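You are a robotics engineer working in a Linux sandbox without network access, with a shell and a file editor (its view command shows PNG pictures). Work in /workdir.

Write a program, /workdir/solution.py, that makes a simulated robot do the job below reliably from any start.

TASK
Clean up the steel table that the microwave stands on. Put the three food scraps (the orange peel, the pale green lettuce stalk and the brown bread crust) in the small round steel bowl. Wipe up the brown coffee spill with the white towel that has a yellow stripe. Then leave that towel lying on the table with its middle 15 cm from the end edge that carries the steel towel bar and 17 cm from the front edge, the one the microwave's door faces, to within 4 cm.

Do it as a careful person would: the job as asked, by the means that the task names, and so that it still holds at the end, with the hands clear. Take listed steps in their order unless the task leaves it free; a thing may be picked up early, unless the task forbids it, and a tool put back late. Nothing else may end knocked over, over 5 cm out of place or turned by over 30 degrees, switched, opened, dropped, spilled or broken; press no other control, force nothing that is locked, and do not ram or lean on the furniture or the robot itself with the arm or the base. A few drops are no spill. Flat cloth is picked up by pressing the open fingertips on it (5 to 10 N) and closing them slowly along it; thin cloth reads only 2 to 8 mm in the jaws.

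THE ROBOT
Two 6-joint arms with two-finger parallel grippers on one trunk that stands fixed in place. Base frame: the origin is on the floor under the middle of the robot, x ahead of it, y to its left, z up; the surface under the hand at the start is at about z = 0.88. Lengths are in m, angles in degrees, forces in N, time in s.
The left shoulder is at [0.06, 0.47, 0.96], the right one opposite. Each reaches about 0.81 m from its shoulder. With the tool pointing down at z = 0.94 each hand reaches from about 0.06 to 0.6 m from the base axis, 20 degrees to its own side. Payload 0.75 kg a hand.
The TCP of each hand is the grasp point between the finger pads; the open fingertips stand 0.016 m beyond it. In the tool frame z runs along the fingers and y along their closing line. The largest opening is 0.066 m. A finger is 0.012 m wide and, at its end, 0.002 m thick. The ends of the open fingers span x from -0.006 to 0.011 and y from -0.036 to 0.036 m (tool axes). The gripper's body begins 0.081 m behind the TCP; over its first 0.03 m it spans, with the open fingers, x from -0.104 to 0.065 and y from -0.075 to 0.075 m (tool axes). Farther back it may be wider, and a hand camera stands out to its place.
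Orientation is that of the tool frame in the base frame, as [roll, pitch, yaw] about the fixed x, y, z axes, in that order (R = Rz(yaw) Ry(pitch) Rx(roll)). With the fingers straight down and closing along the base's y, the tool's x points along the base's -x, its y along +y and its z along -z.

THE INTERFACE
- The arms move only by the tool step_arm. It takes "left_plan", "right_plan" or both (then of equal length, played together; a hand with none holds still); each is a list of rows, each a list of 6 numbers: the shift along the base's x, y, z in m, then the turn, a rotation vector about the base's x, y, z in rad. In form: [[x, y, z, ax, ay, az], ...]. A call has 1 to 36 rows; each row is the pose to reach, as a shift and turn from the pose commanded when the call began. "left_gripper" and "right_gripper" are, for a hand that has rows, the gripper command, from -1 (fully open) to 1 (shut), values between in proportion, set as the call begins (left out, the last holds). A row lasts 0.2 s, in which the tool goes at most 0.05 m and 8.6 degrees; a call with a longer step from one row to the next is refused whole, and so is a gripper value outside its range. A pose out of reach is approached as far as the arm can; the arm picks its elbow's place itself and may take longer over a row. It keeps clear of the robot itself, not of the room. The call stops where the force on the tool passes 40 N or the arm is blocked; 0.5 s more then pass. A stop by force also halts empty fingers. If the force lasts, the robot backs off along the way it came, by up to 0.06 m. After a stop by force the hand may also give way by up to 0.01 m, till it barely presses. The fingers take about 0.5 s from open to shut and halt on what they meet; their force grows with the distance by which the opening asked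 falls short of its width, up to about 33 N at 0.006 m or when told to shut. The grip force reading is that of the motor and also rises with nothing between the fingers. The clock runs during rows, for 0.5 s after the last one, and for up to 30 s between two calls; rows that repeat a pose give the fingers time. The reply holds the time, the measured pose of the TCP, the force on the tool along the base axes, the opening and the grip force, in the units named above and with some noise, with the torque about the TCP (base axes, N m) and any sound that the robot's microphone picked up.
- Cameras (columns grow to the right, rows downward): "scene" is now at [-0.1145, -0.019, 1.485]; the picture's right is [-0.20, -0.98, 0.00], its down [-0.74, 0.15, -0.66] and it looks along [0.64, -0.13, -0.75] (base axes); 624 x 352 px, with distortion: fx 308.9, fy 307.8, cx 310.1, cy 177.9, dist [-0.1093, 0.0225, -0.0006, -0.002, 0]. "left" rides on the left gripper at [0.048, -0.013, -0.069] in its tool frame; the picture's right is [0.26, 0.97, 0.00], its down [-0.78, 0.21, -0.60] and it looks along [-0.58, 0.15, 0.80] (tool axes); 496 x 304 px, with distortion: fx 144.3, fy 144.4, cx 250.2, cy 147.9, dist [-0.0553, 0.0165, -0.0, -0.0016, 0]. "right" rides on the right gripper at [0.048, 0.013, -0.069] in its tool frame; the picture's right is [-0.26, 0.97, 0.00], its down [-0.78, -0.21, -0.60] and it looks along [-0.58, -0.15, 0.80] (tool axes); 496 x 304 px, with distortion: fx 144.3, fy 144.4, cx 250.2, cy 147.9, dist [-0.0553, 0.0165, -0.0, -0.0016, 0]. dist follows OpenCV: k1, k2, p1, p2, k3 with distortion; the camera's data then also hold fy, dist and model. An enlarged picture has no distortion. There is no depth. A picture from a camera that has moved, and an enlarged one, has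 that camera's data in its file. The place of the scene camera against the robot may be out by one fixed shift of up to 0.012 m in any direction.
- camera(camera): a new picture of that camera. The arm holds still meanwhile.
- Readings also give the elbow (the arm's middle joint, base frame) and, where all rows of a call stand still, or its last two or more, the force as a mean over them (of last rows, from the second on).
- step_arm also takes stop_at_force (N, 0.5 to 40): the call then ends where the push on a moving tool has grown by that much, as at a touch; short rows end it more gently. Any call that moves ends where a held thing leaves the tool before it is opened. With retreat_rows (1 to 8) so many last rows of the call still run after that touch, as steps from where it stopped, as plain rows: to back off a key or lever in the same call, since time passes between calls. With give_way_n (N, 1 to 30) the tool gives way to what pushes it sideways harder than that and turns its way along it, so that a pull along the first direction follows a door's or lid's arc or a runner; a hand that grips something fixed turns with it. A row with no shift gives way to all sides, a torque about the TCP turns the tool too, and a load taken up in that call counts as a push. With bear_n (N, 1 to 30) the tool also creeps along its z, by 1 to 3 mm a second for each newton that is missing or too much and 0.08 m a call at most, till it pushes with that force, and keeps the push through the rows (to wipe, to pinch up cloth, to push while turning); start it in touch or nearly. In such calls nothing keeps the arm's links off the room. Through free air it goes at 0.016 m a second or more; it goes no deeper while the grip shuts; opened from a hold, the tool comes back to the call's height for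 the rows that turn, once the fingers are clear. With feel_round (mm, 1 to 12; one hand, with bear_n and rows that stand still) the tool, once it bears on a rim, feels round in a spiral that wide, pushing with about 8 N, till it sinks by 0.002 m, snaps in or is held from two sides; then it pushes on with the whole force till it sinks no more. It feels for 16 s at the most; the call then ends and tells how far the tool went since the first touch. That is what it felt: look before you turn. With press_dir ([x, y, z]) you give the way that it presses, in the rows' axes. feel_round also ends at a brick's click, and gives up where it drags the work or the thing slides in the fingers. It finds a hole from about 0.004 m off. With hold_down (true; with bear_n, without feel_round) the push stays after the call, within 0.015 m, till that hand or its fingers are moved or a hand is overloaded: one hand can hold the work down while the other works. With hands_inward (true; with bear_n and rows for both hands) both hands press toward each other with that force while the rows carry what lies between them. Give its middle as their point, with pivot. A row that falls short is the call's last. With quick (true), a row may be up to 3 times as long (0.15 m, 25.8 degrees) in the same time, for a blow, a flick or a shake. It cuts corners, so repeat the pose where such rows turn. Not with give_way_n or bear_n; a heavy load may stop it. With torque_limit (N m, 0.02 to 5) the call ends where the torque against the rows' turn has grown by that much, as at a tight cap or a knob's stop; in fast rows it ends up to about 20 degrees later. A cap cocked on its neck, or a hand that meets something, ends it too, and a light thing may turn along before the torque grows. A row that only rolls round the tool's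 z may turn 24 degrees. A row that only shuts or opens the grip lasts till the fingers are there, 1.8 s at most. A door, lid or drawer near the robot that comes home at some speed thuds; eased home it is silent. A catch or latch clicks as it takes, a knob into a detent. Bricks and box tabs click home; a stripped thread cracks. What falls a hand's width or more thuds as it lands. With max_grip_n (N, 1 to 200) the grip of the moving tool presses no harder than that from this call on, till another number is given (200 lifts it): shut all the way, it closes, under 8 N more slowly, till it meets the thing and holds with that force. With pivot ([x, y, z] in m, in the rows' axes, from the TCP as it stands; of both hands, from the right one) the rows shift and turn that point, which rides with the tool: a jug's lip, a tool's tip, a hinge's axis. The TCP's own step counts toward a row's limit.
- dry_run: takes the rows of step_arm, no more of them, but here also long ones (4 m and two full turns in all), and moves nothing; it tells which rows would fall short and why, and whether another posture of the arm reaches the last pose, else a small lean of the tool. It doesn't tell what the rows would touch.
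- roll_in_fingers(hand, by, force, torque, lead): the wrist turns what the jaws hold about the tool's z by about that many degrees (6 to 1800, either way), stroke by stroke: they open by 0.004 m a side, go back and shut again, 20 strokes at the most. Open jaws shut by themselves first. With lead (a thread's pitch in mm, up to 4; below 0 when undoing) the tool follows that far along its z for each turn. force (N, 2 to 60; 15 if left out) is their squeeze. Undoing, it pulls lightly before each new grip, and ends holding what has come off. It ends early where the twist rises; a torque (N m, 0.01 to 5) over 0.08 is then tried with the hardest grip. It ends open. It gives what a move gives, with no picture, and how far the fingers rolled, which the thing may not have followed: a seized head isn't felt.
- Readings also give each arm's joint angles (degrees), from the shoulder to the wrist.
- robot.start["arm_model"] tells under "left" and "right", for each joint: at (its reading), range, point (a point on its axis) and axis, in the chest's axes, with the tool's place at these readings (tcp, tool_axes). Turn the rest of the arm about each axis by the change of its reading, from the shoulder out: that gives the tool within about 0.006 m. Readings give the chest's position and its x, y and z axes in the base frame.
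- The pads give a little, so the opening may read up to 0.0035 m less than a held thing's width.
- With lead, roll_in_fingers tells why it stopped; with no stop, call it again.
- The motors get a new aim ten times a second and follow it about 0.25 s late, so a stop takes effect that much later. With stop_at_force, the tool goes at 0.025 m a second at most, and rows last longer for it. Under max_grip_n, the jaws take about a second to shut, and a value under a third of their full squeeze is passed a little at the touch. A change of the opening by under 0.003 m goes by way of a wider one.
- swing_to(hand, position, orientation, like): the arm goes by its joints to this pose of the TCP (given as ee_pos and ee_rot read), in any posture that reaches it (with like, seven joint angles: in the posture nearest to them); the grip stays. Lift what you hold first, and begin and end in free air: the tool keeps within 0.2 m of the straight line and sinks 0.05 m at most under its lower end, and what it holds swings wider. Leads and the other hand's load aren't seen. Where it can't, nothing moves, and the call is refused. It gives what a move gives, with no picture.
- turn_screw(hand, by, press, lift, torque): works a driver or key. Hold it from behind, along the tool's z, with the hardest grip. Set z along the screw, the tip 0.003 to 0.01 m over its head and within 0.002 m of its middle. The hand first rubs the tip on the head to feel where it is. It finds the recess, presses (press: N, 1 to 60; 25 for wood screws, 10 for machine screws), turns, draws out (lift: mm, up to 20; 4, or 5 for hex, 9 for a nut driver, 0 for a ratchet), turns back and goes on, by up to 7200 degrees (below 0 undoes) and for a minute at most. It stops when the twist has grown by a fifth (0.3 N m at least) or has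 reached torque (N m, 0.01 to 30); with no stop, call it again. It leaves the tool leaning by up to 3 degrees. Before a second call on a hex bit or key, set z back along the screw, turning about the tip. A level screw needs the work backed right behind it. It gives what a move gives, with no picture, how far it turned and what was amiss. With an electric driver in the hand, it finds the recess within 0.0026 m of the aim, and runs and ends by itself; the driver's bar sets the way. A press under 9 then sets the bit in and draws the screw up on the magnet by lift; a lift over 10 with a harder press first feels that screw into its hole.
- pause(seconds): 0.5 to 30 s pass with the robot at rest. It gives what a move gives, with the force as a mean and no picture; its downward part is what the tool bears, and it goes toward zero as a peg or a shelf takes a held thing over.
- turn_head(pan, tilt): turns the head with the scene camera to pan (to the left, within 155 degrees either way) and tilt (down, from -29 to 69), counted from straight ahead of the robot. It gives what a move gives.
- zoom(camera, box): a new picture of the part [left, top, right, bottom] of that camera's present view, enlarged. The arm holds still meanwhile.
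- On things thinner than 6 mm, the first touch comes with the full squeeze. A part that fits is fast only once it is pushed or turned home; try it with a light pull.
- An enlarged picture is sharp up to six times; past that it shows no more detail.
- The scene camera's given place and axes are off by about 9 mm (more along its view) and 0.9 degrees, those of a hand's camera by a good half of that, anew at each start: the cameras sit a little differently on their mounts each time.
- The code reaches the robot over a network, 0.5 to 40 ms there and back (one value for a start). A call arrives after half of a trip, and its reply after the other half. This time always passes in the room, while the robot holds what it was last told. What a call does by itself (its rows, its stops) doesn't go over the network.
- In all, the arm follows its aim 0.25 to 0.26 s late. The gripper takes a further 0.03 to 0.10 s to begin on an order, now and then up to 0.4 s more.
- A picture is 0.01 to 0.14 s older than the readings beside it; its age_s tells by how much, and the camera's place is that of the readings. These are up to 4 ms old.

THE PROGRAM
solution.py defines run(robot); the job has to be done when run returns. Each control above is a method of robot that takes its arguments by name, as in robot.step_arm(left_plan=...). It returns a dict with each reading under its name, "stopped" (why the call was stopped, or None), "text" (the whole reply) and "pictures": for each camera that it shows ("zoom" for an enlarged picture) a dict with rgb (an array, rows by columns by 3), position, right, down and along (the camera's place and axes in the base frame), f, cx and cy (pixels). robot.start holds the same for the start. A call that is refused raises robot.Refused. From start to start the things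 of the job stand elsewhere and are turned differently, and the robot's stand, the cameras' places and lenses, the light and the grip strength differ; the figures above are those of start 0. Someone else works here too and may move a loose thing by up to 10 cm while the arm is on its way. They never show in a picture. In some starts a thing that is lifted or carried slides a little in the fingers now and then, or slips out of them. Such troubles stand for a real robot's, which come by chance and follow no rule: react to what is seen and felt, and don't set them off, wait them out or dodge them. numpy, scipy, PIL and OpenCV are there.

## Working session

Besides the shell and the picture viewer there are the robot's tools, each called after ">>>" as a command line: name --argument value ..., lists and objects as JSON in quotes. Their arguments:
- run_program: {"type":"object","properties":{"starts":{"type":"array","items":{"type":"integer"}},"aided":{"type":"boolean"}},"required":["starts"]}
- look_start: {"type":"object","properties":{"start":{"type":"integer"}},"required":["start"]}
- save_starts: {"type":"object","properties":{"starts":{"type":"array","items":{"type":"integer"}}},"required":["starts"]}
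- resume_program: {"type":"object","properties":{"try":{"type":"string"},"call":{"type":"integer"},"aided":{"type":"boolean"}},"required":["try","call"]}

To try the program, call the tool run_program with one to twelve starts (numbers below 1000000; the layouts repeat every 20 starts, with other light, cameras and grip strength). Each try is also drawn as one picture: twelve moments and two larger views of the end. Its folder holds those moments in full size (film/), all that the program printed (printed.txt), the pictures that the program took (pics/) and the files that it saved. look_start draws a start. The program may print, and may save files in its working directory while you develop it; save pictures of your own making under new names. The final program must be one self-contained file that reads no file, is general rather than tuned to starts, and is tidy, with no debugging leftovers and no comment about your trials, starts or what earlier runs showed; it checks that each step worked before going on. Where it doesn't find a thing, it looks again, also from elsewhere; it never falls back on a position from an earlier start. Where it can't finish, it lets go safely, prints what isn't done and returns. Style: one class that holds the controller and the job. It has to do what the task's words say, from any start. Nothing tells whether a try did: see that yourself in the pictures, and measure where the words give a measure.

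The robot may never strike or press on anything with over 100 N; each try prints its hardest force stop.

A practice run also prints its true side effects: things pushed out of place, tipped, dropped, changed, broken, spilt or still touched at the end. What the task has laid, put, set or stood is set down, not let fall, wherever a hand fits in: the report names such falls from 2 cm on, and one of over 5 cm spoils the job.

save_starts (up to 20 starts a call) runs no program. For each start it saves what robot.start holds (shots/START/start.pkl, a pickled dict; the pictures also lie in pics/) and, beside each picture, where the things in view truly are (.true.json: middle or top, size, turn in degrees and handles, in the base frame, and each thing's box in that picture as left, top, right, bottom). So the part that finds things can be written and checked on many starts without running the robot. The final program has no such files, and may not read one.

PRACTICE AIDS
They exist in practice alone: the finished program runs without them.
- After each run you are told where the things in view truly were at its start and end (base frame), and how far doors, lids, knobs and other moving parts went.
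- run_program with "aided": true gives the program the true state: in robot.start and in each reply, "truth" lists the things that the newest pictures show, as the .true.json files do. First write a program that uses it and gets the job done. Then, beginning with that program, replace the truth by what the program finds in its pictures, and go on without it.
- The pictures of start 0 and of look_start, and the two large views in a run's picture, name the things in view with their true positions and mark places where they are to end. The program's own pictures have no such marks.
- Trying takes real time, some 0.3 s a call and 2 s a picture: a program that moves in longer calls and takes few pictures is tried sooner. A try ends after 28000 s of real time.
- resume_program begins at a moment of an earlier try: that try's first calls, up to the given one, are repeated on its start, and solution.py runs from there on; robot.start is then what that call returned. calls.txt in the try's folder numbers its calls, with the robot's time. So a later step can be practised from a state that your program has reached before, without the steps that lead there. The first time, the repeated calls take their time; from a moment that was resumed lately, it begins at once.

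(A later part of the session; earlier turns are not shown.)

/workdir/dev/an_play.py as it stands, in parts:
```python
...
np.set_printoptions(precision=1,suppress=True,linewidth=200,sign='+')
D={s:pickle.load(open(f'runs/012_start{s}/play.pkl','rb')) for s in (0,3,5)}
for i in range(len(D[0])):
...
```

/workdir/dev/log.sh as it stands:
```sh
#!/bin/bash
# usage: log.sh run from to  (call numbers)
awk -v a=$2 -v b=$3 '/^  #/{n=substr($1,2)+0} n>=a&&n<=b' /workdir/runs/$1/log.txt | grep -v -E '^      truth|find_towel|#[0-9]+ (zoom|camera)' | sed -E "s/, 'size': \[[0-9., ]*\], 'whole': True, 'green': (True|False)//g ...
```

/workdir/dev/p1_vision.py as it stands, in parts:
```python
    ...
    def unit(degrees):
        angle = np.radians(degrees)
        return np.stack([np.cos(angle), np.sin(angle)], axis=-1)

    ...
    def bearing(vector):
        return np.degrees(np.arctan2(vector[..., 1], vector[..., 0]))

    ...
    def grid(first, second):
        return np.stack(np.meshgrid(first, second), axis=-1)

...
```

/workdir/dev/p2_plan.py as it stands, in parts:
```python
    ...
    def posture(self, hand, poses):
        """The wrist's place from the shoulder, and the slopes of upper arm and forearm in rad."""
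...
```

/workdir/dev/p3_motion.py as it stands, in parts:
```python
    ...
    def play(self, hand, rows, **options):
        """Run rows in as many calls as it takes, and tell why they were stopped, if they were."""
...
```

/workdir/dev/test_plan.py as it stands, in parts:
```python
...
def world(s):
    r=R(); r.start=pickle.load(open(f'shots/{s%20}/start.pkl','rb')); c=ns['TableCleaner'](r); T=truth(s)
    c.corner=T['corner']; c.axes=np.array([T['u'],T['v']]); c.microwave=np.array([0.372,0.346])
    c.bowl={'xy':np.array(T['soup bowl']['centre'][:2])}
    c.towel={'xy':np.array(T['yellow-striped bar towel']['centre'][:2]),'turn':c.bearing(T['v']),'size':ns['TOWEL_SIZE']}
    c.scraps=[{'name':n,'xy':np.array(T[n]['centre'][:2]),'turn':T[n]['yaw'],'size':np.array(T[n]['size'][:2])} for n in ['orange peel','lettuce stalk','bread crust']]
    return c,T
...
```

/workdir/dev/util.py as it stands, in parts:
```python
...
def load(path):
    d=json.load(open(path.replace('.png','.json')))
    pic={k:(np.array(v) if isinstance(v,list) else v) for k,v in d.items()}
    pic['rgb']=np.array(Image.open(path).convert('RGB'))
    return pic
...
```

```bash
cd /workdir; dev/log.sh 014_start2 0 105 200 | grep -v -E '^travel|^descend|^lower' | cut -c1-175
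```

```text
  #1 t3.9 l n17 d[-153.  240.    7.]  [0.1466, 0.7082, 1.1653] [180.0, -1.1, -110.2] F [-2.3, -11.1, -10.4] w 0.066 0.0  
  #2 t10.0 r n28 d[-131. -384.  -17.]  [0.1434, -0.6993, 1.1671] [179.8, -0.7, 110.2] F [-2.1, 8.0, -8.7] w 0.066 0.2  
  #3 turn_head {'pan': 4.2, 'tilt': 55.5}
  #5 turn_head {'pan': -12.504547693932915, 'tilt': 43.19443713974367}
locate_table [] [[0.2354, -0.4844], [1.0, 0.0087], [0.3525, 0.335]]
   find_bowl [0.4817, -0.0622] 0.48 -> [[0.2837, 0.0458], 0.7216]
survey ['fn'] -> [{[0.4502, -0.2129], 1.6714}, {[0.445, -0.1044], 46.5537}, {[0.3167, -0.2171], 33.4522}] [{[0.2837, 0.0458]}, {[0.3472, -0.3798], 178.668, 'size': [0.18, 0.15
choose_scrap [] -> [{[0.3167, -0.2171], 33.4522}, 'right', True] 
  #11 t18.8 r n2 d[0. 0. 0.] {'right_gripper': -1.0} [0.1427, -0.7006, 1.168] [179.8, -0.5, 110.1] F [-0.3, 4.9, -3.5] w 0.066 0.0  
  #12 t25.6 r n31 d[ 171.  474. -199.]  [0.3128, -0.2275, 0.9706] [-178.8, -3.0, -146.4] F [0.4, 0.3, 6.1] w 0.066 0.1  
  #13 t26.7 r n3 d[12. 18. 21.]  [0.3254, -0.2115, 0.9867] [179.7, -1.1, -146.3] F [-8.6, -10.0, -4.2] w 0.066 0.0  
  #14 t27.6 r n2 d[-17. -14.  -3.]  [0.3098, -0.2216, 0.9775] [-180.0, -2.4, -146.3] F [10.6, 9.6, 2.7] w 0.066 0.1  
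  #15 t28.6 r n2 d[15. 12.  2.]  [0.3207, -0.2105, 0.9856] [179.7, -1.0, -146.3] F [-9.7, -8.4, -4.3] w 0.066 0.1  
  #16 t29.5 r n2 d[-12. -15.  -2.]  [0.3109, -0.2224, 0.9786] [-179.6, -2.0, -146.6] F [10.2, 10.7, 1.9] w 0.066 0.0  
check_scrap ['right', {[0.321, -0.2299], 32.5894}] [0.0043, -0.0128]
  #18 t31.8 r n6 d[  8.  -9. -68.]  [0.3188, -0.2325, 0.9213] [-180.0, -0.8, -147.2] F [1.2, 0.4, 5.7] w 0.066 0.0  
check_scrap ['right', {[0.321, -0.23], 32.2515}] [0.0044, -0.0129]
  #20 t32.8 r n2 d[8. 7. 6.]  [0.3248, -0.2277, 0.9232] [180.0, 0.0, -147.1] F [-7.9, -8.8, -1.7] w 0.066 0.0  
  #21 t33.7 r n2 d[-9. -7. -0.]  [0.3185, -0.2335, 0.9157] [-179.8, -1.4, -147.2] F [11.5, 9.3, -0.5] w 0.066 0.0  
  #22 t34.6 r n2 d[12. 12. 13.]  [0.3289, -0.2228, 0.9306] [179.8, 0.9, -147.1] F [-4.9, -5.4, -4.8] w 0.066 0.0  
  #23 t35.5 r n2 d[-16. -15.  -6.]  [0.3152, -0.2356, 0.9227] [179.9, 0.2, -147.1] F [10.7, 8.8, -0.6] w 0.066 0.1  
  #24 t37.2 r n6 d[  4.   4. -44.]  [0.3168, -0.233, 0.8965] [-179.9, -0.4, -146.7] F [-3.5, -6.3, 24.6] w 0.0655 0.1  
  #25 t38.3 r n2 d[13. 11.  8.]  [0.3251, -0.2242, 0.8969] [-179.9, 0.0, -146.6] F [-13.8, -12.3, 11.5] w 0.0656 0.1  
  #26 t39.5 r n3 d[-11. -11.   1.]  [0.3229, -0.2276, 0.8971] [179.8, 1.3, -146.7] F [11.4, 13.2, 7.8] w 0.0658 0.0  
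  #27 t46.2 r n7 d[0. 0. 0.] {'max_grip_n': 5, 'right_gripper': 1.0} [0.3217, -0.232, 0.8968] [179.8, 1.0, -147.7] F [7.3, 4.9, 8.0] w 0.0335 4.0  
  #28 t47.3 r n3 d[11. 10. 44.]  [0.328, -0.2248, 0.9252] [179.8, 1.8, -147.7] F [0.8, -0.1, -9.4] w 0.0333 3.8  
  #29 t48.6 r n4 d[-8. -6. 36.]  [0.321, -0.2312, 0.9614] [-180.0, 0.4, -147.4] F [0.1, 1.0, -9.5] w 0.0333 3.6  
pick_up ['right', {[0.321, -0.23], 32.2515}] 
  #30 t51.9 r n11 d[-55. 220.   3.]  [0.2683, -0.0113, 0.9729] [178.5, 9.5, -115.1] F [-6.8, -15.4, -4.1] w 0.0333 4.1  
   find_bowl [0.2881, 0.0329] 0.12 -> [[0.2901, 0.0289], 0.5624]
check_bowl [] -> True {[0.2881, 0.0329]}
  #32 t53.5 r n5 d[19. 43.  3.]  [0.287, 0.0327, 0.9748] [180.0, 10.1, -114.1] F [-8.5, -19.4, -6.1] w 0.0333 3.5  
ABOVE right [0.287, 0.0327, 0.9748, 65.9, 10.1] [0.2881, 0.0329]
  #34 t54.8 r n4 d[ -3.  -8. -25.]  [0.2844, 0.0271, 0.9542] [180.0, 8.1, -114.1] F [-0.6, -2.2, 2.4] w 0.0333 3.5  
  #35 t55.9 r n11 d[  3.   3. -45.] {'stop_at_force': 7} [0.2842, 0.026, 0.9503] [-179.9, 7.9, -114.0] F [2.0, 2.6, 0.1] w 0.0333 3.8 STOP stopped in row 3 (right hand): the f
  #36 t57.0 r n3 d[-1. -2. -6.]  [0.2827, 0.0237, 0.9461] [-180.0, 7.2, -114.1] F [6.5, 10.5, 4.4] w 0.0333 3.7  
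  #37 t60.1 r n9 d[  4.   6. -50.] {'stop_at_force': 9} [0.2857, 0.0307, 0.9074] [-180.0, 9.7, -114.1] F [-3.3, -6.8, -2.8] w 0.0333 3.7 STOP stopped in row 9 (right hand): th
  #38 t62.1 r n3 d[0. 0. 0.] {'right_gripper': -0.37} [0.2861, 0.0305, 0.9075] [-179.8, 9.7, -114.0] F [1.4, 2.2, 1.3] w 0.0454 0.0  
  #39 t64.0 r n7 d[  2.   4. 111.]  [0.2884, 0.0384, 1.0044] [179.8, 11.4, -114.1] F [-0.7, -2.2, -7.7] w 0.0454 0.1  
put_in_bowl ['right'] 
  #40 t71.7 r n35 d[-146. -742.  137.]  [0.1433, -0.7043, 1.1644] [-177.7, 3.3, 110.2] F [-0.8, 5.6, -7.8] w 0.0454 0.0  
   find_bowl [0.4861, -0.0751] 0.48 -> [[0.2881, 0.0329], 0.726]
survey ['fn'] -> [{[0.4546, -0.2257], 1.6715}, {[0.4494, -0.1172], 46.5516}] [{[0.2881, 0.0329]}, {[0.3515, -0.3927], 178.6886, 'size': [0.18, 0.152], 'flat': True}, [{[0.4546
choose_scrap [] -> [{[0.4494, -0.1172], 46.5516}, 'right', True] 
  #44 t75.4 r n2 d[0. 0. 0.] {'right_gripper': -1.0} [0.1424, -0.7052, 1.1651] [-177.8, 3.5, 109.9] F [-0.3, -1.2, 1.6] w 0.066 0.1  
  #45 t82.6 r n33 d[ 297.  571. -203.]  [0.4348, -0.1373, 0.9602] [-179.4, 22.8, -133.0] F [-11.3, -8.0, -1.2] w 0.066 0.1  
check_scrap ['right', {[0.4568, -0.1107], 44.1485}] [0.0117, -0.0064]
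  #47 t84.5 r n5 d[ 21.  26. -26.]  [0.4579, -0.1132, 0.9318] [179.9, 25.0, -136.1] F [-10.3, -10.1, 0.2] w 0.066 0.1  
check_scrap ['right', {[0.4561, -0.1103], 44.1912}] [0.0111, -0.006]
  #49 t85.5 r n2 d[-11.  -6.   2.]  [0.4494, -0.1161, 0.9186] [179.9, 23.6, -136.2] F [13.6, 10.9, -1.2] w 0.066 0.0  
  #50 t86.4 r n2 d[10.  9. 27.]  [0.4585, -0.1085, 0.9413] [-179.7, 25.2, -135.8] F [0.7, 0.4, -7.3] w 0.066 0.1  
  #51 t87.3 r n2 d[-13. -12. -12.]  [0.4469, -0.1184, 0.9344] [-179.9, 24.6, -136.0] F [14.1, 11.2, -0.8] w 0.066 0.0  
  #52 t88.2 r n2 d[13. 12. -9.]  [0.4572, -0.1089, 0.94] [-179.9, 26.2, -136.0] F [-11.9, -10.7, -1.9] w 0.066 0.1  
  #53 t90.3 r n8 d[-14. -13. -62.]  [0.4477, -0.1165, 0.8974] [179.8, 23.0, -135.5] F [-6.6, -7.6, 16.2] w 0.066 0.2  
  #54 t91.5 r n3 d[13. 10. 14.]  [0.4551, -0.1101, 0.8978] [-179.9, 23.4, -135.3] F [-11.0, -9.7, 3.3] w 0.066 0.1  
  #55 t97.0 r n7 d[0. 0. 0.] {'max_grip_n': 5, 'right_gripper': 1.0} [0.4557, -0.106, 0.8972] [179.5, 23.6, -135.7] F [-3.1, -0.2, 7.7] w 0.0235 5.0  
  #56 t98.1 r n3 d[ 2.  2. 51.]  [0.4585, -0.1082, 0.9225] [-179.4, 23.9, -135.3] F [0.2, 0.0, -8.9] w 0.0233 5.1  
  #57 t99.6 r n5 d[-27. -25.  28.]  [0.436, -0.1298, 0.9588] [179.8, 23.0, -136.0] F [12.9, 12.1, -1.6] w 0.0233 4.7  
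pick_up ['right', {[0.4561, -0.1103], 44.1912}] 
  #58 t102.5 r n10 d[-167.  142.   10.]  [0.2683, 0.0067, 0.9824] [-179.4, 20.4, -144.6] F [-4.9, -14.9, -3.8] w 0.0233 5.0  
   find_bowl [0.2948, 0.0397] 0.12 -> [[0.2968, 0.0377], 0.4719]
check_bowl [] -> True {[0.2948, 0.0397]}
  #60 t103.8 r n4 d[37. 25. -6.]  [0.3024, 0.0339, 0.9753] [-179.9, 20.5, -144.6] F [-7.9, -18.5, -5.0] w 0.0233 4.6  
  #61 t104.9 r n2 d[ 1. -5. -0.]  [0.3048, 0.0318, 0.9735] [-179.8, 20.1, -144.6] F [1.8, 6.2, 3.9] w 0.0233 5.3  
ABOVE right [0.3048, 0.0318, 0.9735, 35.3313, 20.1002] [0.2948, 0.0397]
  #63 t106.2 r n4 d[ -2.  -5. -27.]  [0.3014, 0.025, 0.9515] [-179.3, 18.6, -144.2] F [0.8, 4.5, 5.9] w 0.0233 5.3  
  #64 t109.1 r n10 d[  3.   6. -43.] {'stop_at_force': 7} [0.307, 0.0309, 0.918] [179.6, 20.7, -145.2] F [-1.3, -4.3, -0.1] w 0.0235 5.1 STOP stopped in row 10 (right hand): t
  #65 t110.4 r n3 d[0. 0. 0.] {'right_gripper': -0.08} [0.3072, 0.0308, 0.9181] [179.5, 20.6, -145.4] F [2.5, 5.2, 1.9] w 0.0354 0.0  
  #66 t112.1 r n6 d[  2.   5. 103.]  [0.3112, 0.0371, 1.003] [179.2, 22.2, -145.8] F [1.1, 0.7, -7.1] w 0.0354 0.1  
put_in_bowl ['right'] 
  #67 t119.9 r n36 d[-149. -727.  135.]  [0.1635, -0.6923, 1.1642] [-179.0, 2.8, 115.6] F [3.9, -5.8, 5.9] w 0.0354 0.1  
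  #68 t120.6 r n1 d[-20. -14.   0.]  [0.1413, -0.7028, 1.1652] [-179.6, 3.3, 110.1] F [-1.5, 5.9, -7.5] w 0.0354 0.0  
   find_bowl [0.4928, -0.0683] 0.48 -> [[0.2948, 0.0397], 0.7217]
survey ['fn'] -> [{[0.4613, -0.2189], 1.6715}] [{[0.2948, 0.0397]}, {[0.3583, -0.3859], 178.6901, 'size': [0.18, 0.152], 'flat': True}, [{[0.4613, -0.2189], 1.6715}]]
choose_scrap [] -> [{[0.4613, -0.2189], 1.6715}, 'right', True] 
  #72 t123.7 r n2 d[0. 0. 0.] {'right_gripper': -1.0} [0.1407, -0.7035, 1.1661] [-179.7, 3.5, 109.8] F [0.7, 1.9, -1.2] w 0.066 0.0  
  #73 t130.9 r n33 d[ 316.  483. -204.]  [0.4536, -0.2257, 0.9594] [-178.4, 11.5, -177.9] F [-11.2, -8.1, -1.1] w 0.066 0.0  
  #74 t131.8 r n2 d[-2.  7.  5.]  [0.4537, -0.2176, 0.9591] [-179.8, 12.0, -178.1] F [-7.9, -6.5, -4.7] w 0.066 0.1  
check_scrap ['right', {[0.4556, -0.2249], 1.6715}] [0.0054, -0.0121]
  #76 t133.5 r n4 d[-10. -14. -44.]  [0.4427, -0.228, 0.9251] [-179.4, 10.9, -178.2] F [0.8, 2.7, 6.1] w 0.066 0.0  
  #77 t134.4 r n2 d[20. 10. 15.]  [0.4605, -0.2201, 0.9348] [179.0, 12.4, -178.7] F [-11.7, -7.1, -2.7] w 0.066 0.1  
  #78 t135.4 r n2 d[-16. -11.  -1.]  [0.4477, -0.2312, 0.9223] [-179.2, 10.9, -178.4] F [15.1, 9.4, -0.9] w 0.066 0.1  
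  #79 t136.3 r n2 d[14. 12.  1.]  [0.4607, -0.2205, 0.9344] [179.1, 12.4, -178.8] F [-13.3, -9.3, -2.3] w 0.066 0.1  
  #80 t137.2 r n2 d[-16. -10.  -1.]  [0.4478, -0.2298, 0.9225] [-179.3, 11.2, -178.6] F [14.1, 10.5, -0.5] w 0.066 0.1  
check_scrap ['right', {[0.4494, -0.2252], 1.6715}] [-0.0008, -0.0123]
  #82 t138.2 r n2 d[ 3.  7. -0.]  [0.4476, -0.2258, 0.925] [179.9, 11.5, -178.8] F [-4.6, -4.4, -3.1] w 0.066 0.0  
  #83 t139.9 r n6 d[ -6.  -3. -45.]  [0.4442, -0.2259, 0.8971] [-179.8, 11.5, -178.4] F [4.2, 2.5, 16.1] w 0.0658 0.0  
  #84 t147.1 r n7 d[0. 0. 0.] {'max_grip_n': 5, 'right_gripper': 1.0} [0.4439, -0.2244, 0.897] [-179.8, 11.9, -178.1] F [-0.7, 1.5, 11.7] w 0.0571 3.5  
  #85 t148.2 r n3 d[12.  9. 59.]  [0.4526, -0.2174, 0.9308] [178.6, 13.5, -178.4] F [0.2, 1.2, -8.2] w 0.0445 0.0  
  #86 t149.7 r n4 d[-15.  -9.  33.]  [0.4401, -0.2262, 0.9653] [179.9, 12.3, -178.5] F [2.5, 1.4, -6.3] w 0.0233 0.1  
pick_up ['right', {[0.4494, -0.2252], 1.6715}] 
  #87 t153.3 r n13 d[-180.  215.   -7.]  [0.2626, -0.0135, 0.9733] [177.0, 9.3, -114.9] F [-7.1, -16.3, -4.4] w 0.0 1.8  
put_in_bowl TROUBLE the scrap slipped out of the fingers
free_hand ['right'] 
  #88 t161.1 r n36 d[ -83. -673.  204.]  [0.1802, -0.6818, 1.1805] [-179.8, 1.2, 121.1] F [-1.2, 4.5, -8.1] w 0.0 1.4  
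  #89 t162.0 r n2 d[-37. -23.  -0.]  [0.1418, -0.7029, 1.1806] [-179.8, 1.2, 110.8] F [-2.4, 8.4, -10.1] w 0.0 1.8  
   find_bowl [0.4809, -0.0745] 0.48 -> [[0.2829, 0.0335], 0.7223]
survey ['fn'] -> [{[0.4502, -0.2213], 3.5848}] [{[0.2829, 0.0335]}, {[0.3464, -0.3921], 178.7002, 'size': [0.18, 0.152], 'flat': True}, [{[0.4502, -0.2213], 3.5848}]]
choose_scrap [] -> [{[0.4502, -0.2213], 3.5848}, 'right', True] 
  #93 t165.3 r n2 d[0. 0. 0.] {'right_gripper': -1.0} [0.1411, -0.704, 1.1808] [-179.9, 1.2, 110.5] F [0.7, -1.9, 1.5] w 0.0656 0.0  
  #94 t172.5 r n33 d[ 302.  482. -229.]  [0.4398, -0.2277, 0.9488] [179.8, 10.8, -176.6] F [-10.5, -8.0, -1.2] w 0.0656 0.1  
  #95 t173.6 r n3 d[ 2.  7. 20.]  [0.4437, -0.2188, 0.9644] [179.7, 11.7, -176.5] F [-8.8, -6.7, -4.1] w 0.0656 0.1  
check_scrap ['right', {[0.4528, -0.2219], 3.5848}] [0.0017, -0.0129]
  #97 t175.5 r n5 d[ -3. -10. -52.]  [0.4411, -0.2254, 0.9211] [-179.2, 10.4, -176.1] F [1.0, 2.0, 6.7] w 0.0656 0.1  
  #98 t176.4 r n2 d[19. 10. 19.]  [0.4582, -0.2177, 0.935] [179.2, 11.9, -176.4] F [-11.7, -8.4, -3.2] w 0.0656 0.1  
  #99 t177.3 r n2 d[-16. -10.  -1.]  [0.445, -0.2282, 0.9228] [-179.2, 10.6, -176.2] F [15.0, 8.8, -0.5] w 0.0656 0.1  
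  #100 t178.2 r n2 d[14. 12.  1.]  [0.4578, -0.2168, 0.9348] [179.2, 12.2, -176.7] F [-11.9, -9.4, -2.5] w 0.0656 0.1  
  #101 t179.2 r n2 d[-16. -11.  -1.]  [0.4428, -0.2268, 0.9222] [-179.4, 10.4, -176.5] F [14.3, 9.7, -1.3] w 0.0656 0.1  
check_scrap ['right', {[0.4585, -0.2215], 0.7265}] [0.0075, -0.0125]
  #103 t180.3 r n2 d[22. 11. -6.]  [0.4622, -0.2156, 0.9272] [179.2, 12.3, -176.6] F [-13.3, -8.1, -2.4] w 0.0656 0.1  
  #104 t181.2 r n2 d[-14. -12.   1.]  [0.4493, -0.2266, 0.9168] [-179.2, 10.6, -176.2] F [14.0, 9.3, -1.4] w 0.0656 0.1  
  #105 t182.2 r n2 d[15. 11. -0.]  [0.4633, -0.2171, 0.928] [179.3, 12.1, -176.5] F [-12.6, -7.1, -2.5] w 0.0656 0.0  
```

View /workdir/runs/014_start2/film.png

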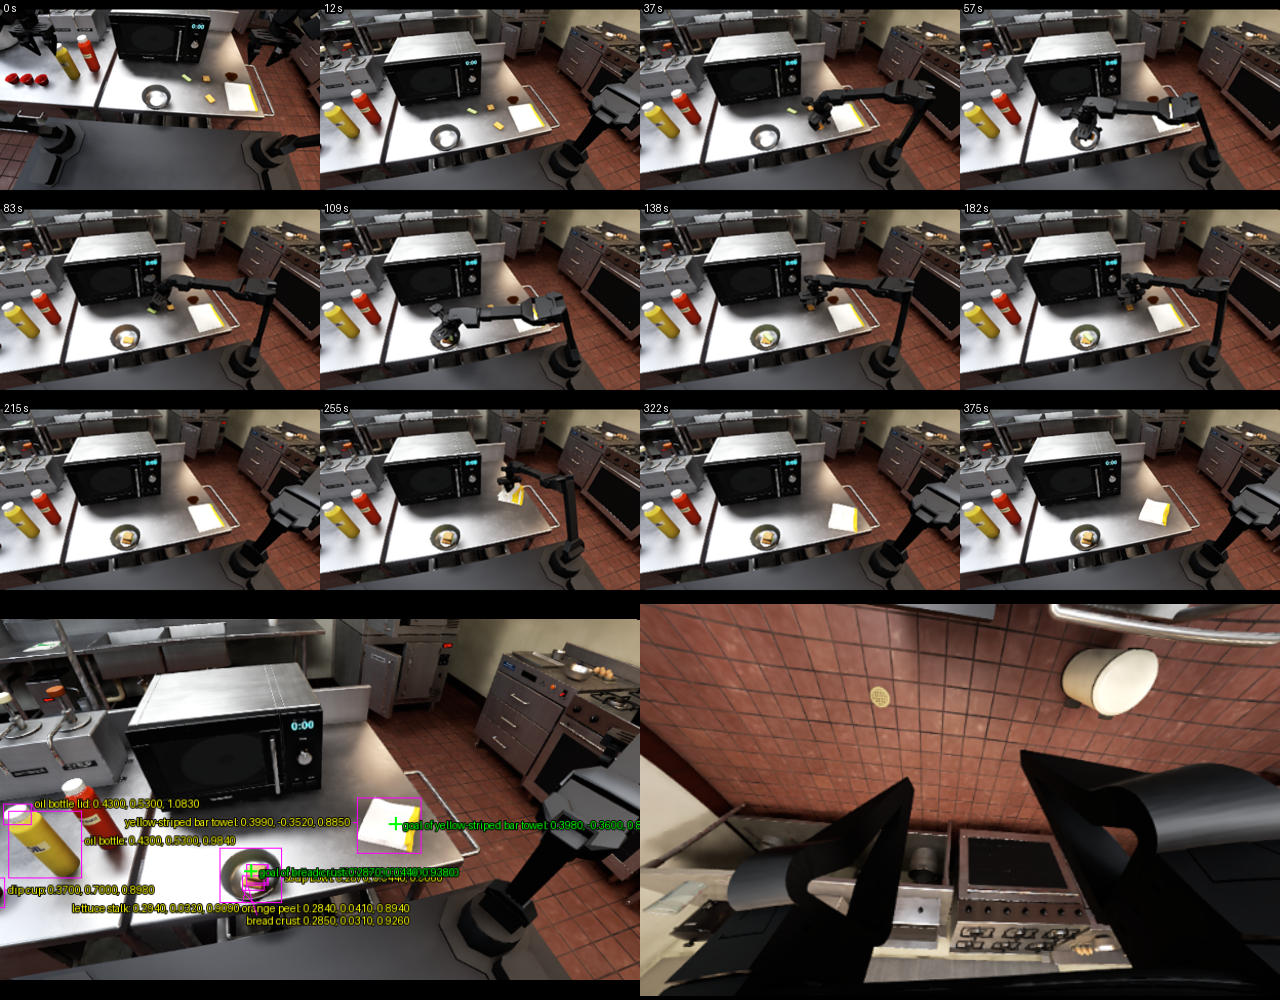

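```bash
cd /workdir && sed -n 12,16p runs/014_start2/calls.txt | cut -c1-400; ls runs/014_start2 | grep -v '^c[0-9]' ; python3 -c "
import pickle;s=pickle.load(open('shots/2/start.pkl','rb'));print(s['arm_model']['right'])"
```

```text
12 25.6 s step_arm
13 26.7 s step_arm
14 27.6 s step_arm
15 28.6 s step_arm
16 29.5 s step_arm
calls.txt
film
film.png
log.txt
pics
printed.txt
solution.py
{'at': [35.68, -13.2, 0.0, 80.21, -0.02, 113.44, 35.56], 'range': [[-175.0, 175.0], [-104.0, 70.0], [0.0, 0.0], [2.0, 178.0], [-175.0, 175.0], [-105.0, 126.0], [-175.0, 175.0]], 'point': [[0.06, -0.47, -0.0481], [0.06, -0.47, 0.0], [0.06, -0.47, 0.0], [0.0514, -0.4762, 0.3057], [0.201, -0.3688, 0.3838], [0.2758, -0.3151, 0.4229], [0.2751, -0.3156, 0.3181]], 'axis': [[0.0, 0.0, 1.0], [-0.5832, 0.8123, 0.0], [0.0, 0.0, 0.0], [-0.5832, 0.8123, 0.0], [0.7478, 0.5369, 0.3907], [-0.5831, 0.8124, -0.0004], [-0.0061, -0.0049, -1.0]], 'slides': [False, False, False, False, False, False, False], 'tcp': [0.2746, -0.3161, 0.2231], 'tool_axes': [[-1.0, -0.0011, 0.0053], [-0.0011, 1.0, -0.0049], [-0.0053, -0.0049, -1.0]]}
```

```bash
cd /workdir && dev/log.sh 014_start0 10 75 200 | grep -v -E '^travel|^descend|^lower|find_bowl|^survey' | cut -c1-165
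```

```text
choose_scrap [] -> [{[0.4515, -0.0156], 31.6767}, 'left', True] 
  #11 t20.2 l n2 d[0. 0. 0.] {'left_gripper': -1.0} [0.1426, 0.7017, 1.1736] [-179.0, -0.5, -110.2] F [-0.6, -5.3, -4.7] w 0.0659 0.0  
  #12 t28.0 l n36 d[ 263. -649. -156.]  [0.4033, 0.0569, 1.0128] [179.7, 19.0, 123.3] F [-13.4, 16.2, -5.0] w 0.0659 0.2  
  #13 t28.9 l n2 d[ 36. -45. -29.]  [0.4391, 0.0121, 0.9817] [179.9, 23.3, 121.8] F [-15.7, 17.3, -4.8] w 0.0659 0.1  
check_scrap ['left', {[0.4707, -0.0295], 25.1618}] [0.0193, -0.014]
  #15 t30.4 l n3 d[ 22. -20. -16.]  [0.4614, -0.0078, 0.9655] [-180.0, 28.2, 115.2] F [-18.7, 20.8, -4.5] w 0.0659 0.1  
check_scrap ['left', {[0.4698, -0.027], 26.0819}] [0.0183, -0.0114]
  #17 t32.1 l n5 d[  6. -15. -36.]  [0.4687, -0.0214, 0.9283] [-179.9, 28.3, 115.8] F [-19.3, 21.7, -2.5] w 0.0659 0.0  
check_scrap ['left', {[0.4673, -0.0272], 24.998}] [0.0158, -0.0117]
  #19 t33.1 l n2 d[-7.  2.  1.]  [0.4643, -0.0224, 0.9219] [179.9, 27.5, 116.1] F [14.4, -13.8, 3.8] w 0.0659 0.1  
  #20 t34.1 l n2 d[ 4. -4. 16.]  [0.466, -0.0251, 0.9331] [179.8, 28.3, 115.9] F [-6.5, 6.2, -2.8] w 0.0659 0.1  
  #21 t35.0 l n2 d[-6.  8. -7.]  [0.4605, -0.0192, 0.9149] [-179.6, 26.4, 116.2] F [21.2, -26.1, 0.5] w 0.0659 0.1  
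  #22 t35.9 l n2 d[ 9. -8.  4.]  [0.4681, -0.0265, 0.9434] [179.8, 28.6, 115.6] F [-20.9, 22.0, -4.6] w 0.0659 0.1  
  #23 t38.2 l n9 d[ -9.  10. -60.]  [0.4636, -0.0177, 0.8988] [-180.0, 27.0, 116.3] F [9.6, -10.5, 16.4] w 0.0655 0.1  
  #24 t39.1 l n2 d[  7. -12.  15.]  [0.4692, -0.0248, 0.8991] [179.9, 28.0, 116.6] F [-20.0, 22.2, -2.4] w 0.0659 0.0  
  #25 t40.0 l n2 d[-9.  7. 10.]  [0.4638, -0.0211, 0.8989] [179.5, 27.7, 115.9] F [21.7, -20.9, 3.6] w 0.0659 0.1  
  #26 t43.5 l n7 d[0. 0. 0.] {'max_grip_n': 5, 'left_gripper': 1.0} [0.461, -0.0197, 0.8985] [-179.9, 27.2, 116.4] F [1.0, -1.3, -0.1] w 0.0495 5.6  
  #27 t44.6 l n3 d[ 6. -6. 48.]  [0.4642, -0.0259, 0.9269] [179.7, 28.0, 116.2] F [-1.9, 4.0, -8.7] w 0.0495 5.7  
  #28 t46.0 l n4 d[-14.  27.  21.]  [0.4523, -0.0016, 0.9568] [-179.5, 27.1, 116.6] F [19.2, -22.1, 0.9] w 0.0495 5.5  
pick_up ['left', {[0.4673, -0.0272], 24.998}] 
  #29 t49.3 l n13 d[210. 174.   9.]  [0.6568, 0.1732, 0.9843] [177.9, 50.2, 151.8] F [-20.7, 11.0, -1.5] w 0.0495 5.5  
check_bowl [] -> True {[0.7084, 0.1495]}
  #31 t50.9 l n5 d[ 44. -20.  -6.]  [0.7027, 0.1526, 0.9777] [-179.8, 51.0, 154.1] F [-29.4, 13.6, -4.6] w 0.0495 4.8  
ABOVE left [0.7027, 0.1526, 0.9777, -26.0554, 51.0002] [0.7084, 0.1495]
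  #33 t52.2 l n4 d[ -5.   2. -30.]  [0.6997, 0.1545, 0.9557] [-179.8, 49.4, 154.2] F [0.1, -0.3, 4.3] w 0.0495 5.2  
  #34 t53.2 l n11 d[ -0.  -1. -47.] {'stop_at_force': 7} [0.6974, 0.1559, 0.9501] [-179.9, 48.3, 154.1] F [-21.5, 9.3, -5.4] w 0.0495 5.4 STOP stopped in row 2 (left
  #35 t54.3 l n3 d[ 1. -1.  2.]  [0.7001, 0.1553, 0.9606] [179.6, 49.2, 153.7] F [4.0, -2.3, 2.6] w 0.0495 5.1  
  #36 t55.2 l n2 d[ 2. -1. 11.]  [0.7001, 0.1546, 0.965] [-179.9, 49.2, 154.1] F [-22.9, 11.1, -6.3] w 0.0495 5.5  
put_in_bowl TROUBLE the scrap touched something above the bowl
  #37 t56.1 l n2 d[ 2. -1. 29.]  [0.7037, 0.1534, 0.9869] [179.8, 50.6, 153.8] F [-17.7, 8.7, -7.4] w 0.0495 5.4  
  #38 t59.5 l n14 d[-248. -161.  -36.]  [0.4567, -0.0046, 0.9629] [-177.8, 28.3, 117.8] F [-16.0, 15.4, -6.1] w 0.0495 5.3  
  #39 t60.9 l n4 d[  9. -19. -53.]  [0.4641, -0.0232, 0.918] [-179.9, 27.1, 115.7] F [-19.6, 22.1, -2.6] w 0.0495 4.9  
  #40 t62.4 l n5 d[ -5.   7. -34.]  [0.4619, -0.0201, 0.8984] [-179.7, 27.7, 116.0] F [11.6, -13.6, 14.8] w 0.0491 5.0  
  #41 t63.7 l n3 d[0. 0. 0.] {'left_gripper': -1.0} [0.4573, -0.0229, 0.899] [-179.4, 27.9, 116.0] F [7.7, -11.4, 16.6] w 0.0651 0.0  
  #42 t64.8 l n3 d[ 7. -8. 66.]  [0.465, -0.0251, 0.9257] [179.4, 28.4, 115.4] F [-6.6, 7.5, -7.7] w 0.0659 0.2  
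  #43 t66.1 l n4 d[-14.  26.  32.]  [0.4523, -0.0016, 0.9562] [-179.4, 26.3, 116.5] F [8.0, -9.6, -5.2] w 0.0659 0.1  
set_down ['left', [0.465, -0.0226, 0.8993, -63.9181, 28.0]] 
free_hand ['left'] 
  #44 t74.0 l n36 d[-250.  673.  199.]  [0.2066, 0.6726, 1.1853] [177.5, 3.4, -125.9] F [1.5, 1.9, 0.3] w 0.0659 0.1  
  #45 t75.1 l n3 d[-57.  30.   0.]  [0.1497, 0.7042, 1.1849] [177.5, 3.6, -110.9] F [2.9, 6.2, 6.7] w 0.0659 0.0  
choose_scrap [] -> [{[0.4691, -0.0277], 29.368}, 'left', True] 
  #49 t78.4 l n2 d[0. 0. 0.] {'left_gripper': -1.0} [0.1482, 0.7047, 1.1848] [177.5, 3.6, -110.6] F [2.5, 4.6, 5.3] w 0.0659 0.1  
  #50 t86.2 l n36 d[ 247. -633. -166.]  [0.3883, 0.0736, 1.0179] [-179.2, 20.5, 123.0] F [-12.7, 14.7, -5.2] w 0.0659 0.1  
  #51 t87.5 l n4 d[ 68. -81. -56.]  [0.4568, -0.0088, 0.9585] [-179.2, 29.1, 119.8] F [-17.6, 18.8, -3.9] w 0.0659 0.0  
check_scrap ['left', {[0.4711, -0.0287], 23.3982}] [0.0178, -0.0127]
  #53 t89.0 l n4 d[ 12. -15. -28.]  [0.4703, -0.0225, 0.9299] [-179.8, 32.2, 113.7] F [-19.2, 18.9, -1.7] w 0.0659 0.0  
check_scrap ['left', {[0.4691, -0.0272], 23.175}] [0.0157, -0.0112]
  #55 t90.0 l n2 d[-9.  6.  2.]  [0.4661, -0.0179, 0.9175] [-179.2, 30.7, 114.0] F [17.4, -17.2, 1.6] w 0.0659 0.1  
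  #56 t91.0 l n2 d[  6. -10.  20.]  [0.4703, -0.026, 0.942] [179.1, 32.2, 113.1] F [-13.3, 14.8, -6.0] w 0.0659 0.1  
  #57 t91.9 l n2 d[-8.  9. -5.]  [0.4623, -0.0199, 0.9246] [-179.6, 31.3, 113.7] F [20.8, -23.3, 0.6] w 0.0659 0.0  
  #58 t92.8 l n2 d[ 9. -7.  0.]  [0.4692, -0.0266, 0.9483] [179.4, 33.3, 113.0] F [-19.8, 20.8, -3.6] w 0.0659 0.0  
  #59 t95.3 l n10 d[ -9.  12. -76.]  [0.4651, -0.0186, 0.8988] [-179.4, 31.5, 114.4] F [3.4, -3.9, 19.7] w 0.0651 0.1  
  #60 t98.2 l n7 d[0. 0. 0.] {'max_grip_n': 5, 'left_gripper': 1.0} [0.4709, -0.0156, 0.8979] [179.4, 31.7, 113.4] F [-5.8, 10.2, 11.6] w 0.0495 6.4  
  #61 t99.3 l n3 d[ 7. -8. 64.]  [0.4671, -0.02, 0.9108] [-179.3, 31.3, 114.0] F [-5.2, 6.4, -8.2] w 0.0491 6.2  
  #62 t100.3 l n2 d[-0.  0. 21.]  [0.4686, -0.0208, 0.9251] [-179.9, 31.5, 113.5] F [-1.7, 2.9, -10.5] w 0.0491 5.4  
  #63 t101.6 l n4 d[-17.  26.  22.]  [0.4527, -0.0013, 0.9581] [-179.8, 30.6, 113.3] F [19.1, -21.1, 0.5] w 0.0491 6.1  
pick_up ['left', {[0.4691, -0.0272], 23.175}] 
  #64 t104.9 l n13 d[210. 173.  10.]  [0.6584, 0.1745, 0.9839] [178.1, 50.8, 152.4] F [-19.8, 10.6, -1.9] w 0.0491 5.9  
check_bowl [] -> True {[0.7084, 0.15]}
  #66 t106.5 l n5 d[ 41. -20.  -7.]  [0.7019, 0.1549, 0.9777] [-179.4, 50.5, 154.5] F [-30.5, 13.3, -4.5] w 0.0491 5.7  
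ABOVE left [0.7019, 0.1549, 0.9777, -25.963, 50.5022] [0.7084, 0.15]
  #68 t107.8 l n4 d[ -5.   3. -30.]  [0.6996, 0.1582, 0.9542] [179.4, 49.1, 153.6] F [7.8, -1.9, 5.5] w 0.0491 6.2  
  #69 t109.0 l n11 d[ -0.  -4. -46.] {'stop_at_force': 7} [0.6974, 0.1585, 0.9529] [179.9, 48.1, 153.9] F [-24.0, 11.1, -5.3] w 0.0491 6.1 STOP stopped in row 3 (lef
  #70 t110.1 l n3 d[ 1. -1.  2.]  [0.6991, 0.1574, 0.9576] [-179.8, 48.8, 154.1] F [2.8, -1.6, 2.9] w 0.0491 5.2  
  #71 t111.0 l n2 d[ 2. -1. 11.]  [0.7001, 0.1575, 0.9647] [-179.6, 49.1, 154.3] F [-5.1, 1.5, -0.4] w 0.0491 5.8  
put_in_bowl TROUBLE the scrap touched something above the bowl
  #72 t111.9 l n2 d[ 2. -1. 30.]  [0.7034, 0.1566, 0.9846] [-179.9, 50.3, 154.1] F [-14.7, 6.2, -8.4] w 0.0491 5.7  
  #73 t115.3 l n14 d[-247. -159.  -32.]  [0.459, -0.0003, 0.9604] [-177.5, 31.9, 115.1] F [-10.1, 11.2, -6.1] w 0.0491 5.6  
  #74 t116.6 l n4 d[ 10. -24. -51.]  [0.4661, -0.0232, 0.9221] [180.0, 31.7, 113.0] F [-17.7, 19.4, -0.9] w 0.0491 6.0  
  #75 t118.2 l n5 d[ -6.   8. -39.]  [0.4639, -0.0194, 0.8981] [-179.9, 31.5, 113.4] F [6.9, -7.3, 13.5] w 0.0491 5.2  
```

```bash
cd /workdir && cat > dev/an2.py <<'EOF'
import sys; sys.path.insert(0,'dev')
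from test_plan import *
c,T=world(0)
def joints(p,h='left'):
    w,up,fo=c.posture(h,p); return np.array([c.bearing(w),np.degrees(up),np.degrees(fo-up),p[4]-90-np.degrees(fo)])
def torques(p,F,M,h='left'):
    w,up,fo=c.posture(h,p); ah=c.unit(c.bearing(w)); ax=np.r_[ah[1],-ah[0],0]; t=p[:3]-c.shoulder[h]
    el=0.306*np.r_[ah*np.cos(up),np.sin(up)]
    return np.array([np.cross(t,F)[2]+M[2]]+[ax@(np.cross(t-o,F)+M) for o in (0,el,w)])
np.set_printoptions(precision=2,suppress=True,linewidth=200,sign='+')
import matplotlib; matplotlib.use('Agg'); import matplotlib.pyplot as plt
fig,A=plt.subplots(3,4,figsize=(15,9))
for k,s in enumerate((0,3,5)):
    D=pickle.load(open(f'runs/012_start{s}/play.pkl','rb'))
    e=np.array([joints(d[1])-joints(d[2]) for d in D]); t=np.array([torques(d[2],np.array(d[4]),np.array(d[5])) for d in D])
    r=np.array([np.linalg.norm(d[1][:2]-c.shoulder['left'][:2]) for d in D])
    for j in range(4):
        A[k,j].scatter(e[:,j],t[:,j],c=r,s=14); A[k,j].grid()
        X=np.c_[t[:,j],r,np.ones(len(r))]; co=np.linalg.lstsq(X,e[:,j],rcond=None)[0]; print(s,j,co,'res',(X@co-e[:,j]).std().round(2))
plt.tight_layout(); plt.savefig('/tmp/a.png',dpi=70)
EOF
python3 dev/an2.py
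```

```text
Traceback (most recent call last):
  File "/workdir/dev/an2.py", line 11, in <module>
    import matplotlib; matplotlib.use('Agg'); import matplotlib.pyplot as plt
    ^^^^^^^^^^^^^^^^^
ModuleNotFoundError: No module named 'matplotlib'
```

```bash
cd /workdir && sed -i '/matplotlib/d; /^fig,A/d; /plt\./d; s/A\[k,j\].scatter(e\[:,j\],t\[:,j\],c=r,s=14); A\[k,j\].grid()/pass/' dev/an2.py && cat >> dev/an2.py <<'EOF'
for i in range(0,len(D),1):
    if r[i]>0.44 and r[i]<0.52 or r[i]<0.34: print(f'{r[i]:.2f}',e[i],t[i])
EOF
python3 dev/an2.py
```

```text
0 0 [+0.01 -0.43 +0.16] res 0.14
0 1 [+0.11 +0.82 +0.07] res 1.21
0 2 [-0.15 +5.06 -2.06] res 0.51
0 3 [+0.09 -3.33 +2.16] res 0.41
3 0 [-0.19 +0.59 -0.22] res 0.11
3 1 [+0.09 +2.1  -0.35] res 1.07
3 2 [-0.15 +3.36 -1.03] res 0.39
3 3 [+0.08 -2.1  +0.62] res 0.36
5 0 [-0.03 -0.6  +0.27] res 0.11
5 1 [+0.09 +1.41 -0.42] res 1.02
5 2 [-0.13 +4.12 -1.77] res 0.44
5 3 [+0.09 -2.76 +2.08] res 0.41
0.30 [-0.05 +1.06 -1.54 +1.69] [-0.38 -0.01 +4.36 +2.44]
0.30 [-0.26 -0.13 -0.69 +1.61] [-0.2  -1.36 -3.83 -2.01]
0.29 [+0.17 +0.3  -1.23 +1.93] [-0.04 +0.18 +4.16 +2.2 ]
0.33 [+0.1  -1.28 +0.23 +1.25] [+0.2  -1.22 -4.6  -2.33]
0.33 [+0.12 -1.46 -0.7  +1.66] [+0.16 +1.64 +1.88 -0.09]
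0.33 [+0.13 -0.27 +0.19 +0.78] [+0.14 -1.86 -3.43 -0.82]
0.30 [+0.17 +0.47 -1.11 +1.34] [-0.2  +0.41 +4.54 +2.69]
0.33 [+0.11 -1.4  +0.36 +0.94] [-0.18 -1.26 -4.61 -1.99]
0.30 [+0.18 +0.7  -1.26 +1.37] [+0.16 +0.27 +4.21 +2.34]
0.30 [+0.07 -0.64 -1.   +1.93] [-0.26 +0.77 +2.92 +1.04]
0.30 [+0.07 -0.71 -0.73 +1.64] [+0.04 +0.37 +1.78 +0.61]
0.30 [-0.11 -0.7  -0.66 +1.56] [+0.28 +0.81 +3.08 +1.02]
0.30 [+0.1  +0.15 +0.23 +0.83] [+0.56 -2.05 -2.06 +0.35]
0.30 [+0.12 +0.12 -0.03 +1.12] [-0.15 -2.31 -2.43 +0.35]
0.46 [-0.05 -1.03 +0.99 +0.25] [+0.09 -1.98 -5.53 -3.24]
0.50 [+0.02 -1.01 +1.22 +0.09] [+0.57 -2.61 -6.04 -4.04]
0.50 [+0.07 -0.32 -0.52 +1.14] [+0.19 +2.41 +3.06 +1.22]
0.50 [+0.01 -0.8  +1.12 -0.02] [+0.19 -2.24 -5.99 -4.21]
0.47 [+0.06 +1.6  -0.67 +0.97] [+0.18 +1.2  +5.74 +4.04]
0.50 [+0.06 -1.12 +1.37 +0.05] [-0.06 -2.66 -5.97 -3.91]
0.47 [+0.07 +1.67 -1.   +1.24] [-0.01 +1.17 +5.67 +4.  ]
0.47 [+0.09 +1.12 -0.5  +1.28] [+0.76 +1.15 +5.68 +3.82]
0.47 [+0.34 +0.91 +0.28 +0.6 ] [-0.3  +0.8  +5.76 +4.01]
0.47 [-0.17 +0.87 +0.26 +0.67] [+0.19 +0.08 +4.55 +3.44]
0.47 [-0.11 +0.96 +1.09 -0.05] [+0.25 -3.48 -2.49 +0.07]
0.47 [-0.1  +1.02 +0.69 +0.29] [-0.05 -3.36 -2.63 -0.1 ]
0.30 [+0.1  +0.85 -1.42 +0.76] [-0.05 +0.42 +4.22 +2.93]
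```

```bash
cd /workdir && cat > dev/an3.py <<'EOF'
exec(open('dev/an2.py').read().split("for k,s in")[0])
for s in (0,3,5):
    D=pickle.load(open(f'runs/012_start{s}/play.pkl','rb'))
    e=np.array([joints(d[1])-joints(d[2]) for d in D]); t=np.array([torques(d[2],np.array(d[4]),np.array(d[5])) for d in D])
    r=np.array([np.linalg.norm(d[1][:2]-c.shoulder['left'][:2]) for d in D])
    for j in (1,2,3):
        X=np.c_[t[:,1:],r,np.ones(len(r))]; co=np.linalg.lstsq(X,e[:,j],rcond=None)[0]; print(s,j,co,'res',(X@co-e[:,j]).std().round(2))
EOF
python3 dev/an3.py
```

```text
0 1 [-0.4  +0.01 +0.47 +0.73 -0.52] res 0.36
0 2 [-0.05 -0.15 +0.03 +4.99 -2.08] res 0.51
0 3 [+0.15 -0.05 +0.08 -3.08 +2.17] res 0.36
3 1 [-0.37 -0.   +0.49 +2.3  -0.93] res 0.3
3 2 [+0.01 -0.17 +0.03 +3.38 -1.04] res 0.39
3 3 [+0.12 -0.02 +0.03 -1.97 +0.66] res 0.31
5 1 [-0.39 -0.   +0.47 +1.77 -1.1 ] res 0.32
5 2 [+0.01 -0.11 -0.04 +4.11 -1.75] res 0.44
5 3 [+0.07 +0.02 +0.02 -2.69 +2.11] res 0.39
```

```bash
cd /workdir && dev/log.sh 014_start4 3 24 260 | cut -c1-330; echo; grep -n -E 'passed its limit' runs/014_start0/log.txt | cut -c1-200; grep -n -E 'plan_pinch|check_towel|pinch_towel|find_stain' runs/014_start0/log.txt | cut -c1-150 | head -12
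```

```text
  #3 turn_head {'pan': -11.4, 'tilt': 50.0}
  #5 turn_head {'pan': -7.1790973945990455, 'tilt': 41.990369293091355}
locate_table [] [[0.2789, -0.4457], [1.0, -0.0087], [0.3567, 0.3369]]
   find_bowl [0.5326, -0.0279] 0.48 -> [[0.4206, 0.2201], 0.6756]
survey ['fn'] -> [{[0.5009, -0.0757], 130.6262}, {[0.3451, -0.1737], 82.1625}, {[0.4135, 0.064], 47.4145}] [{[0.4206, 0.2201]}, {[0.3967, -0.3425], 177.5616, 'size': [0.18, 0.152], 'flat': True}, [{[0.5009, -0.0757], 130.6262}, {[0.3451, -0.1737], 82.1625}, {[
choose_scrap [] -> [{[0.4135, 0.064], 47.4145}, 'left', True] 
  #11 t27.4 l n2 d[0. 0. 0.] {'left_gripper': -1.0} [0.1412, 0.7036, 1.1777] [-178.9, -0.2, -110.2] F [-1.1, -2.7, -2.3] w 0.066 0.0  
  #12 t35.2 l n36 d[ 276. -609. -180.]  [0.4176, 0.0953, 0.9898] [-179.2, 14.2, 58.7] F [-16.8, 12.7, -5.9] w 0.066 0.1  
  #13 t35.9 l n1 d[ 14. -15. -13.]  [0.4305, 0.0804, 0.9771] [-179.1, 15.3, 53.2] F [-18.7, 14.9, -6.3] w 0.066 0.1  
travel ['left', [0.4254, 0.0795, 0.9834, -127.5855, 16.0], {[0.4135, 0.064], 47.4145}] 
check_scrap TROUBLE a scrap is no longer where it was
pick_up TROUBLE a scrap is no longer where it was
free_hand ['left'] 
  #15 t43.7 l n36 d[-290.  626.  200.]  [0.1441, 0.7011, 1.1814] [178.7, 0.9, -111.3] F [-1.9, -8.8, -8.9] w 0.066 0.2  
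   find_bowl [0.5326, -0.0279] 0.48 -> [[0.4206, 0.2201], 0.6773]
survey ['fn'] -> [{[0.5009, -0.0757], 130.6281}, {[0.3455, -0.1739], 82.8132}, {[0.4135, 0.064], 47.4159}] [{[0.4206, 0.2201]}, {[0.3968, -0.3427], 177.5622, 'size': [0.18, 0.152], 'flat': True}, [{[0.5009, -0.0757], 130.6281}, {[0.3455, -0.1739], 82.8132}, {[
choose_scrap [] -> [{[0.4135, 0.064], 47.4159}, 'left', True] 
  #19 t52.8 l n2 d[0. 0. 0.] {'left_gripper': -1.0} [0.1433, 0.7029, 1.182] [178.6, 1.2, -110.9] F [-1.3, -5.0, -2.1] w 0.066 0.2  
  #20 t60.6 l n36 d[ 274. -610. -193.]  [0.4135, 0.0981, 0.9849] [-179.4, 15.7, 58.9] F [-16.4, 12.5, -5.0] w 0.066 0.1  
  #21 t61.3 l n1 d[ 14. -15. -13.]  [0.4298, 0.081, 0.9713] [-179.5, 17.2, 53.2] F [-18.8, 14.1, -4.7] w 0.066 0.1  
  #22 t62.2 l n2 d[-5. -1. 24.]  [0.4288, 0.0803, 0.9764] [-179.4, 17.4, 52.8] F [-2.6, 2.5, -6.8] w 0.066 0.0  
travel ['left', [0.4254, 0.0795, 0.9834, -127.5841, 16.0], {[0.4135, 0.064], 47.4159}] 
check_scrap TROUBLE a scrap is no longer where it was
pick_up TROUBLE a scrap is no longer where it was
free_hand ['left'] 
  #24 t70.0 l n36 d[-288.  626.  189.]  [0.1379, 0.7027, 1.1866] [175.6, 1.0, -111.2] F [-2.9, -9.5, -9.7] w 0.066 0.1  

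338:  #192 t314.8 l n15 d[-234. -202.  -51.]  [0.6826, 0.1568, 0.9861] [179.9, 43.5, 151.8] F [-29.2, 14.5, -6.5] w 0.0402 4.8 STOP stopped in row 4 (left hand): the force on the tool passed its limit
339:travel TROUBLE the left hand was stopped (stopped in row 4 (left hand): the force on the tool passed its limit at 40 N (the readings are from after the stop); the commanded pose is now the measure
340:set_down TROUBLE the left hand was stopped (stopped in row 4 (left hand): the force on the tool passed its limit at 40 N (the readings are from after the stop); the commanded pose is now the measu
341:free_hand TROUBLE the left hand was stopped (stopped in row 4 (left hand): the force on the tool passed its limit at 40 N (the readings are from after the stop); the commanded pose is now the meas
372:plan_pinch ['arr(18, 2)'] -> ['right', [0.4236, -0.2077, 0.9017, -44.4402, 4.0]] 
380:check_towel ['right'] -> None 
389:pinch_towel TROUBLE the towel is not between the fingers
403:plan_pinch ['arr(18, 2)'] -> ['right', [0.4275, -0.2059, 0.9017, -44.427, 4.0]] 
411:check_towel ['right'] -> None 
420:pinch_towel TROUBLE the towel is not between the fingers
434:plan_pinch ['arr(18, 2)'] -> ['right', [0.4314, -0.2046, 0.9017, -45.2662, 4.0]] 
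442:check_towel ['right'] -> None 
451:pinch_towel TROUBLE the towel is not between the fingers
465:plan_pinch ['arr(18, 2)'] -> ['right', [0.4342, -0.2035, 0.9017, -45.5523, 4.0]] 
473:check_towel ['right'] -> None 
482:pinch_towel TROUBLE the towel is not between the fingers
```

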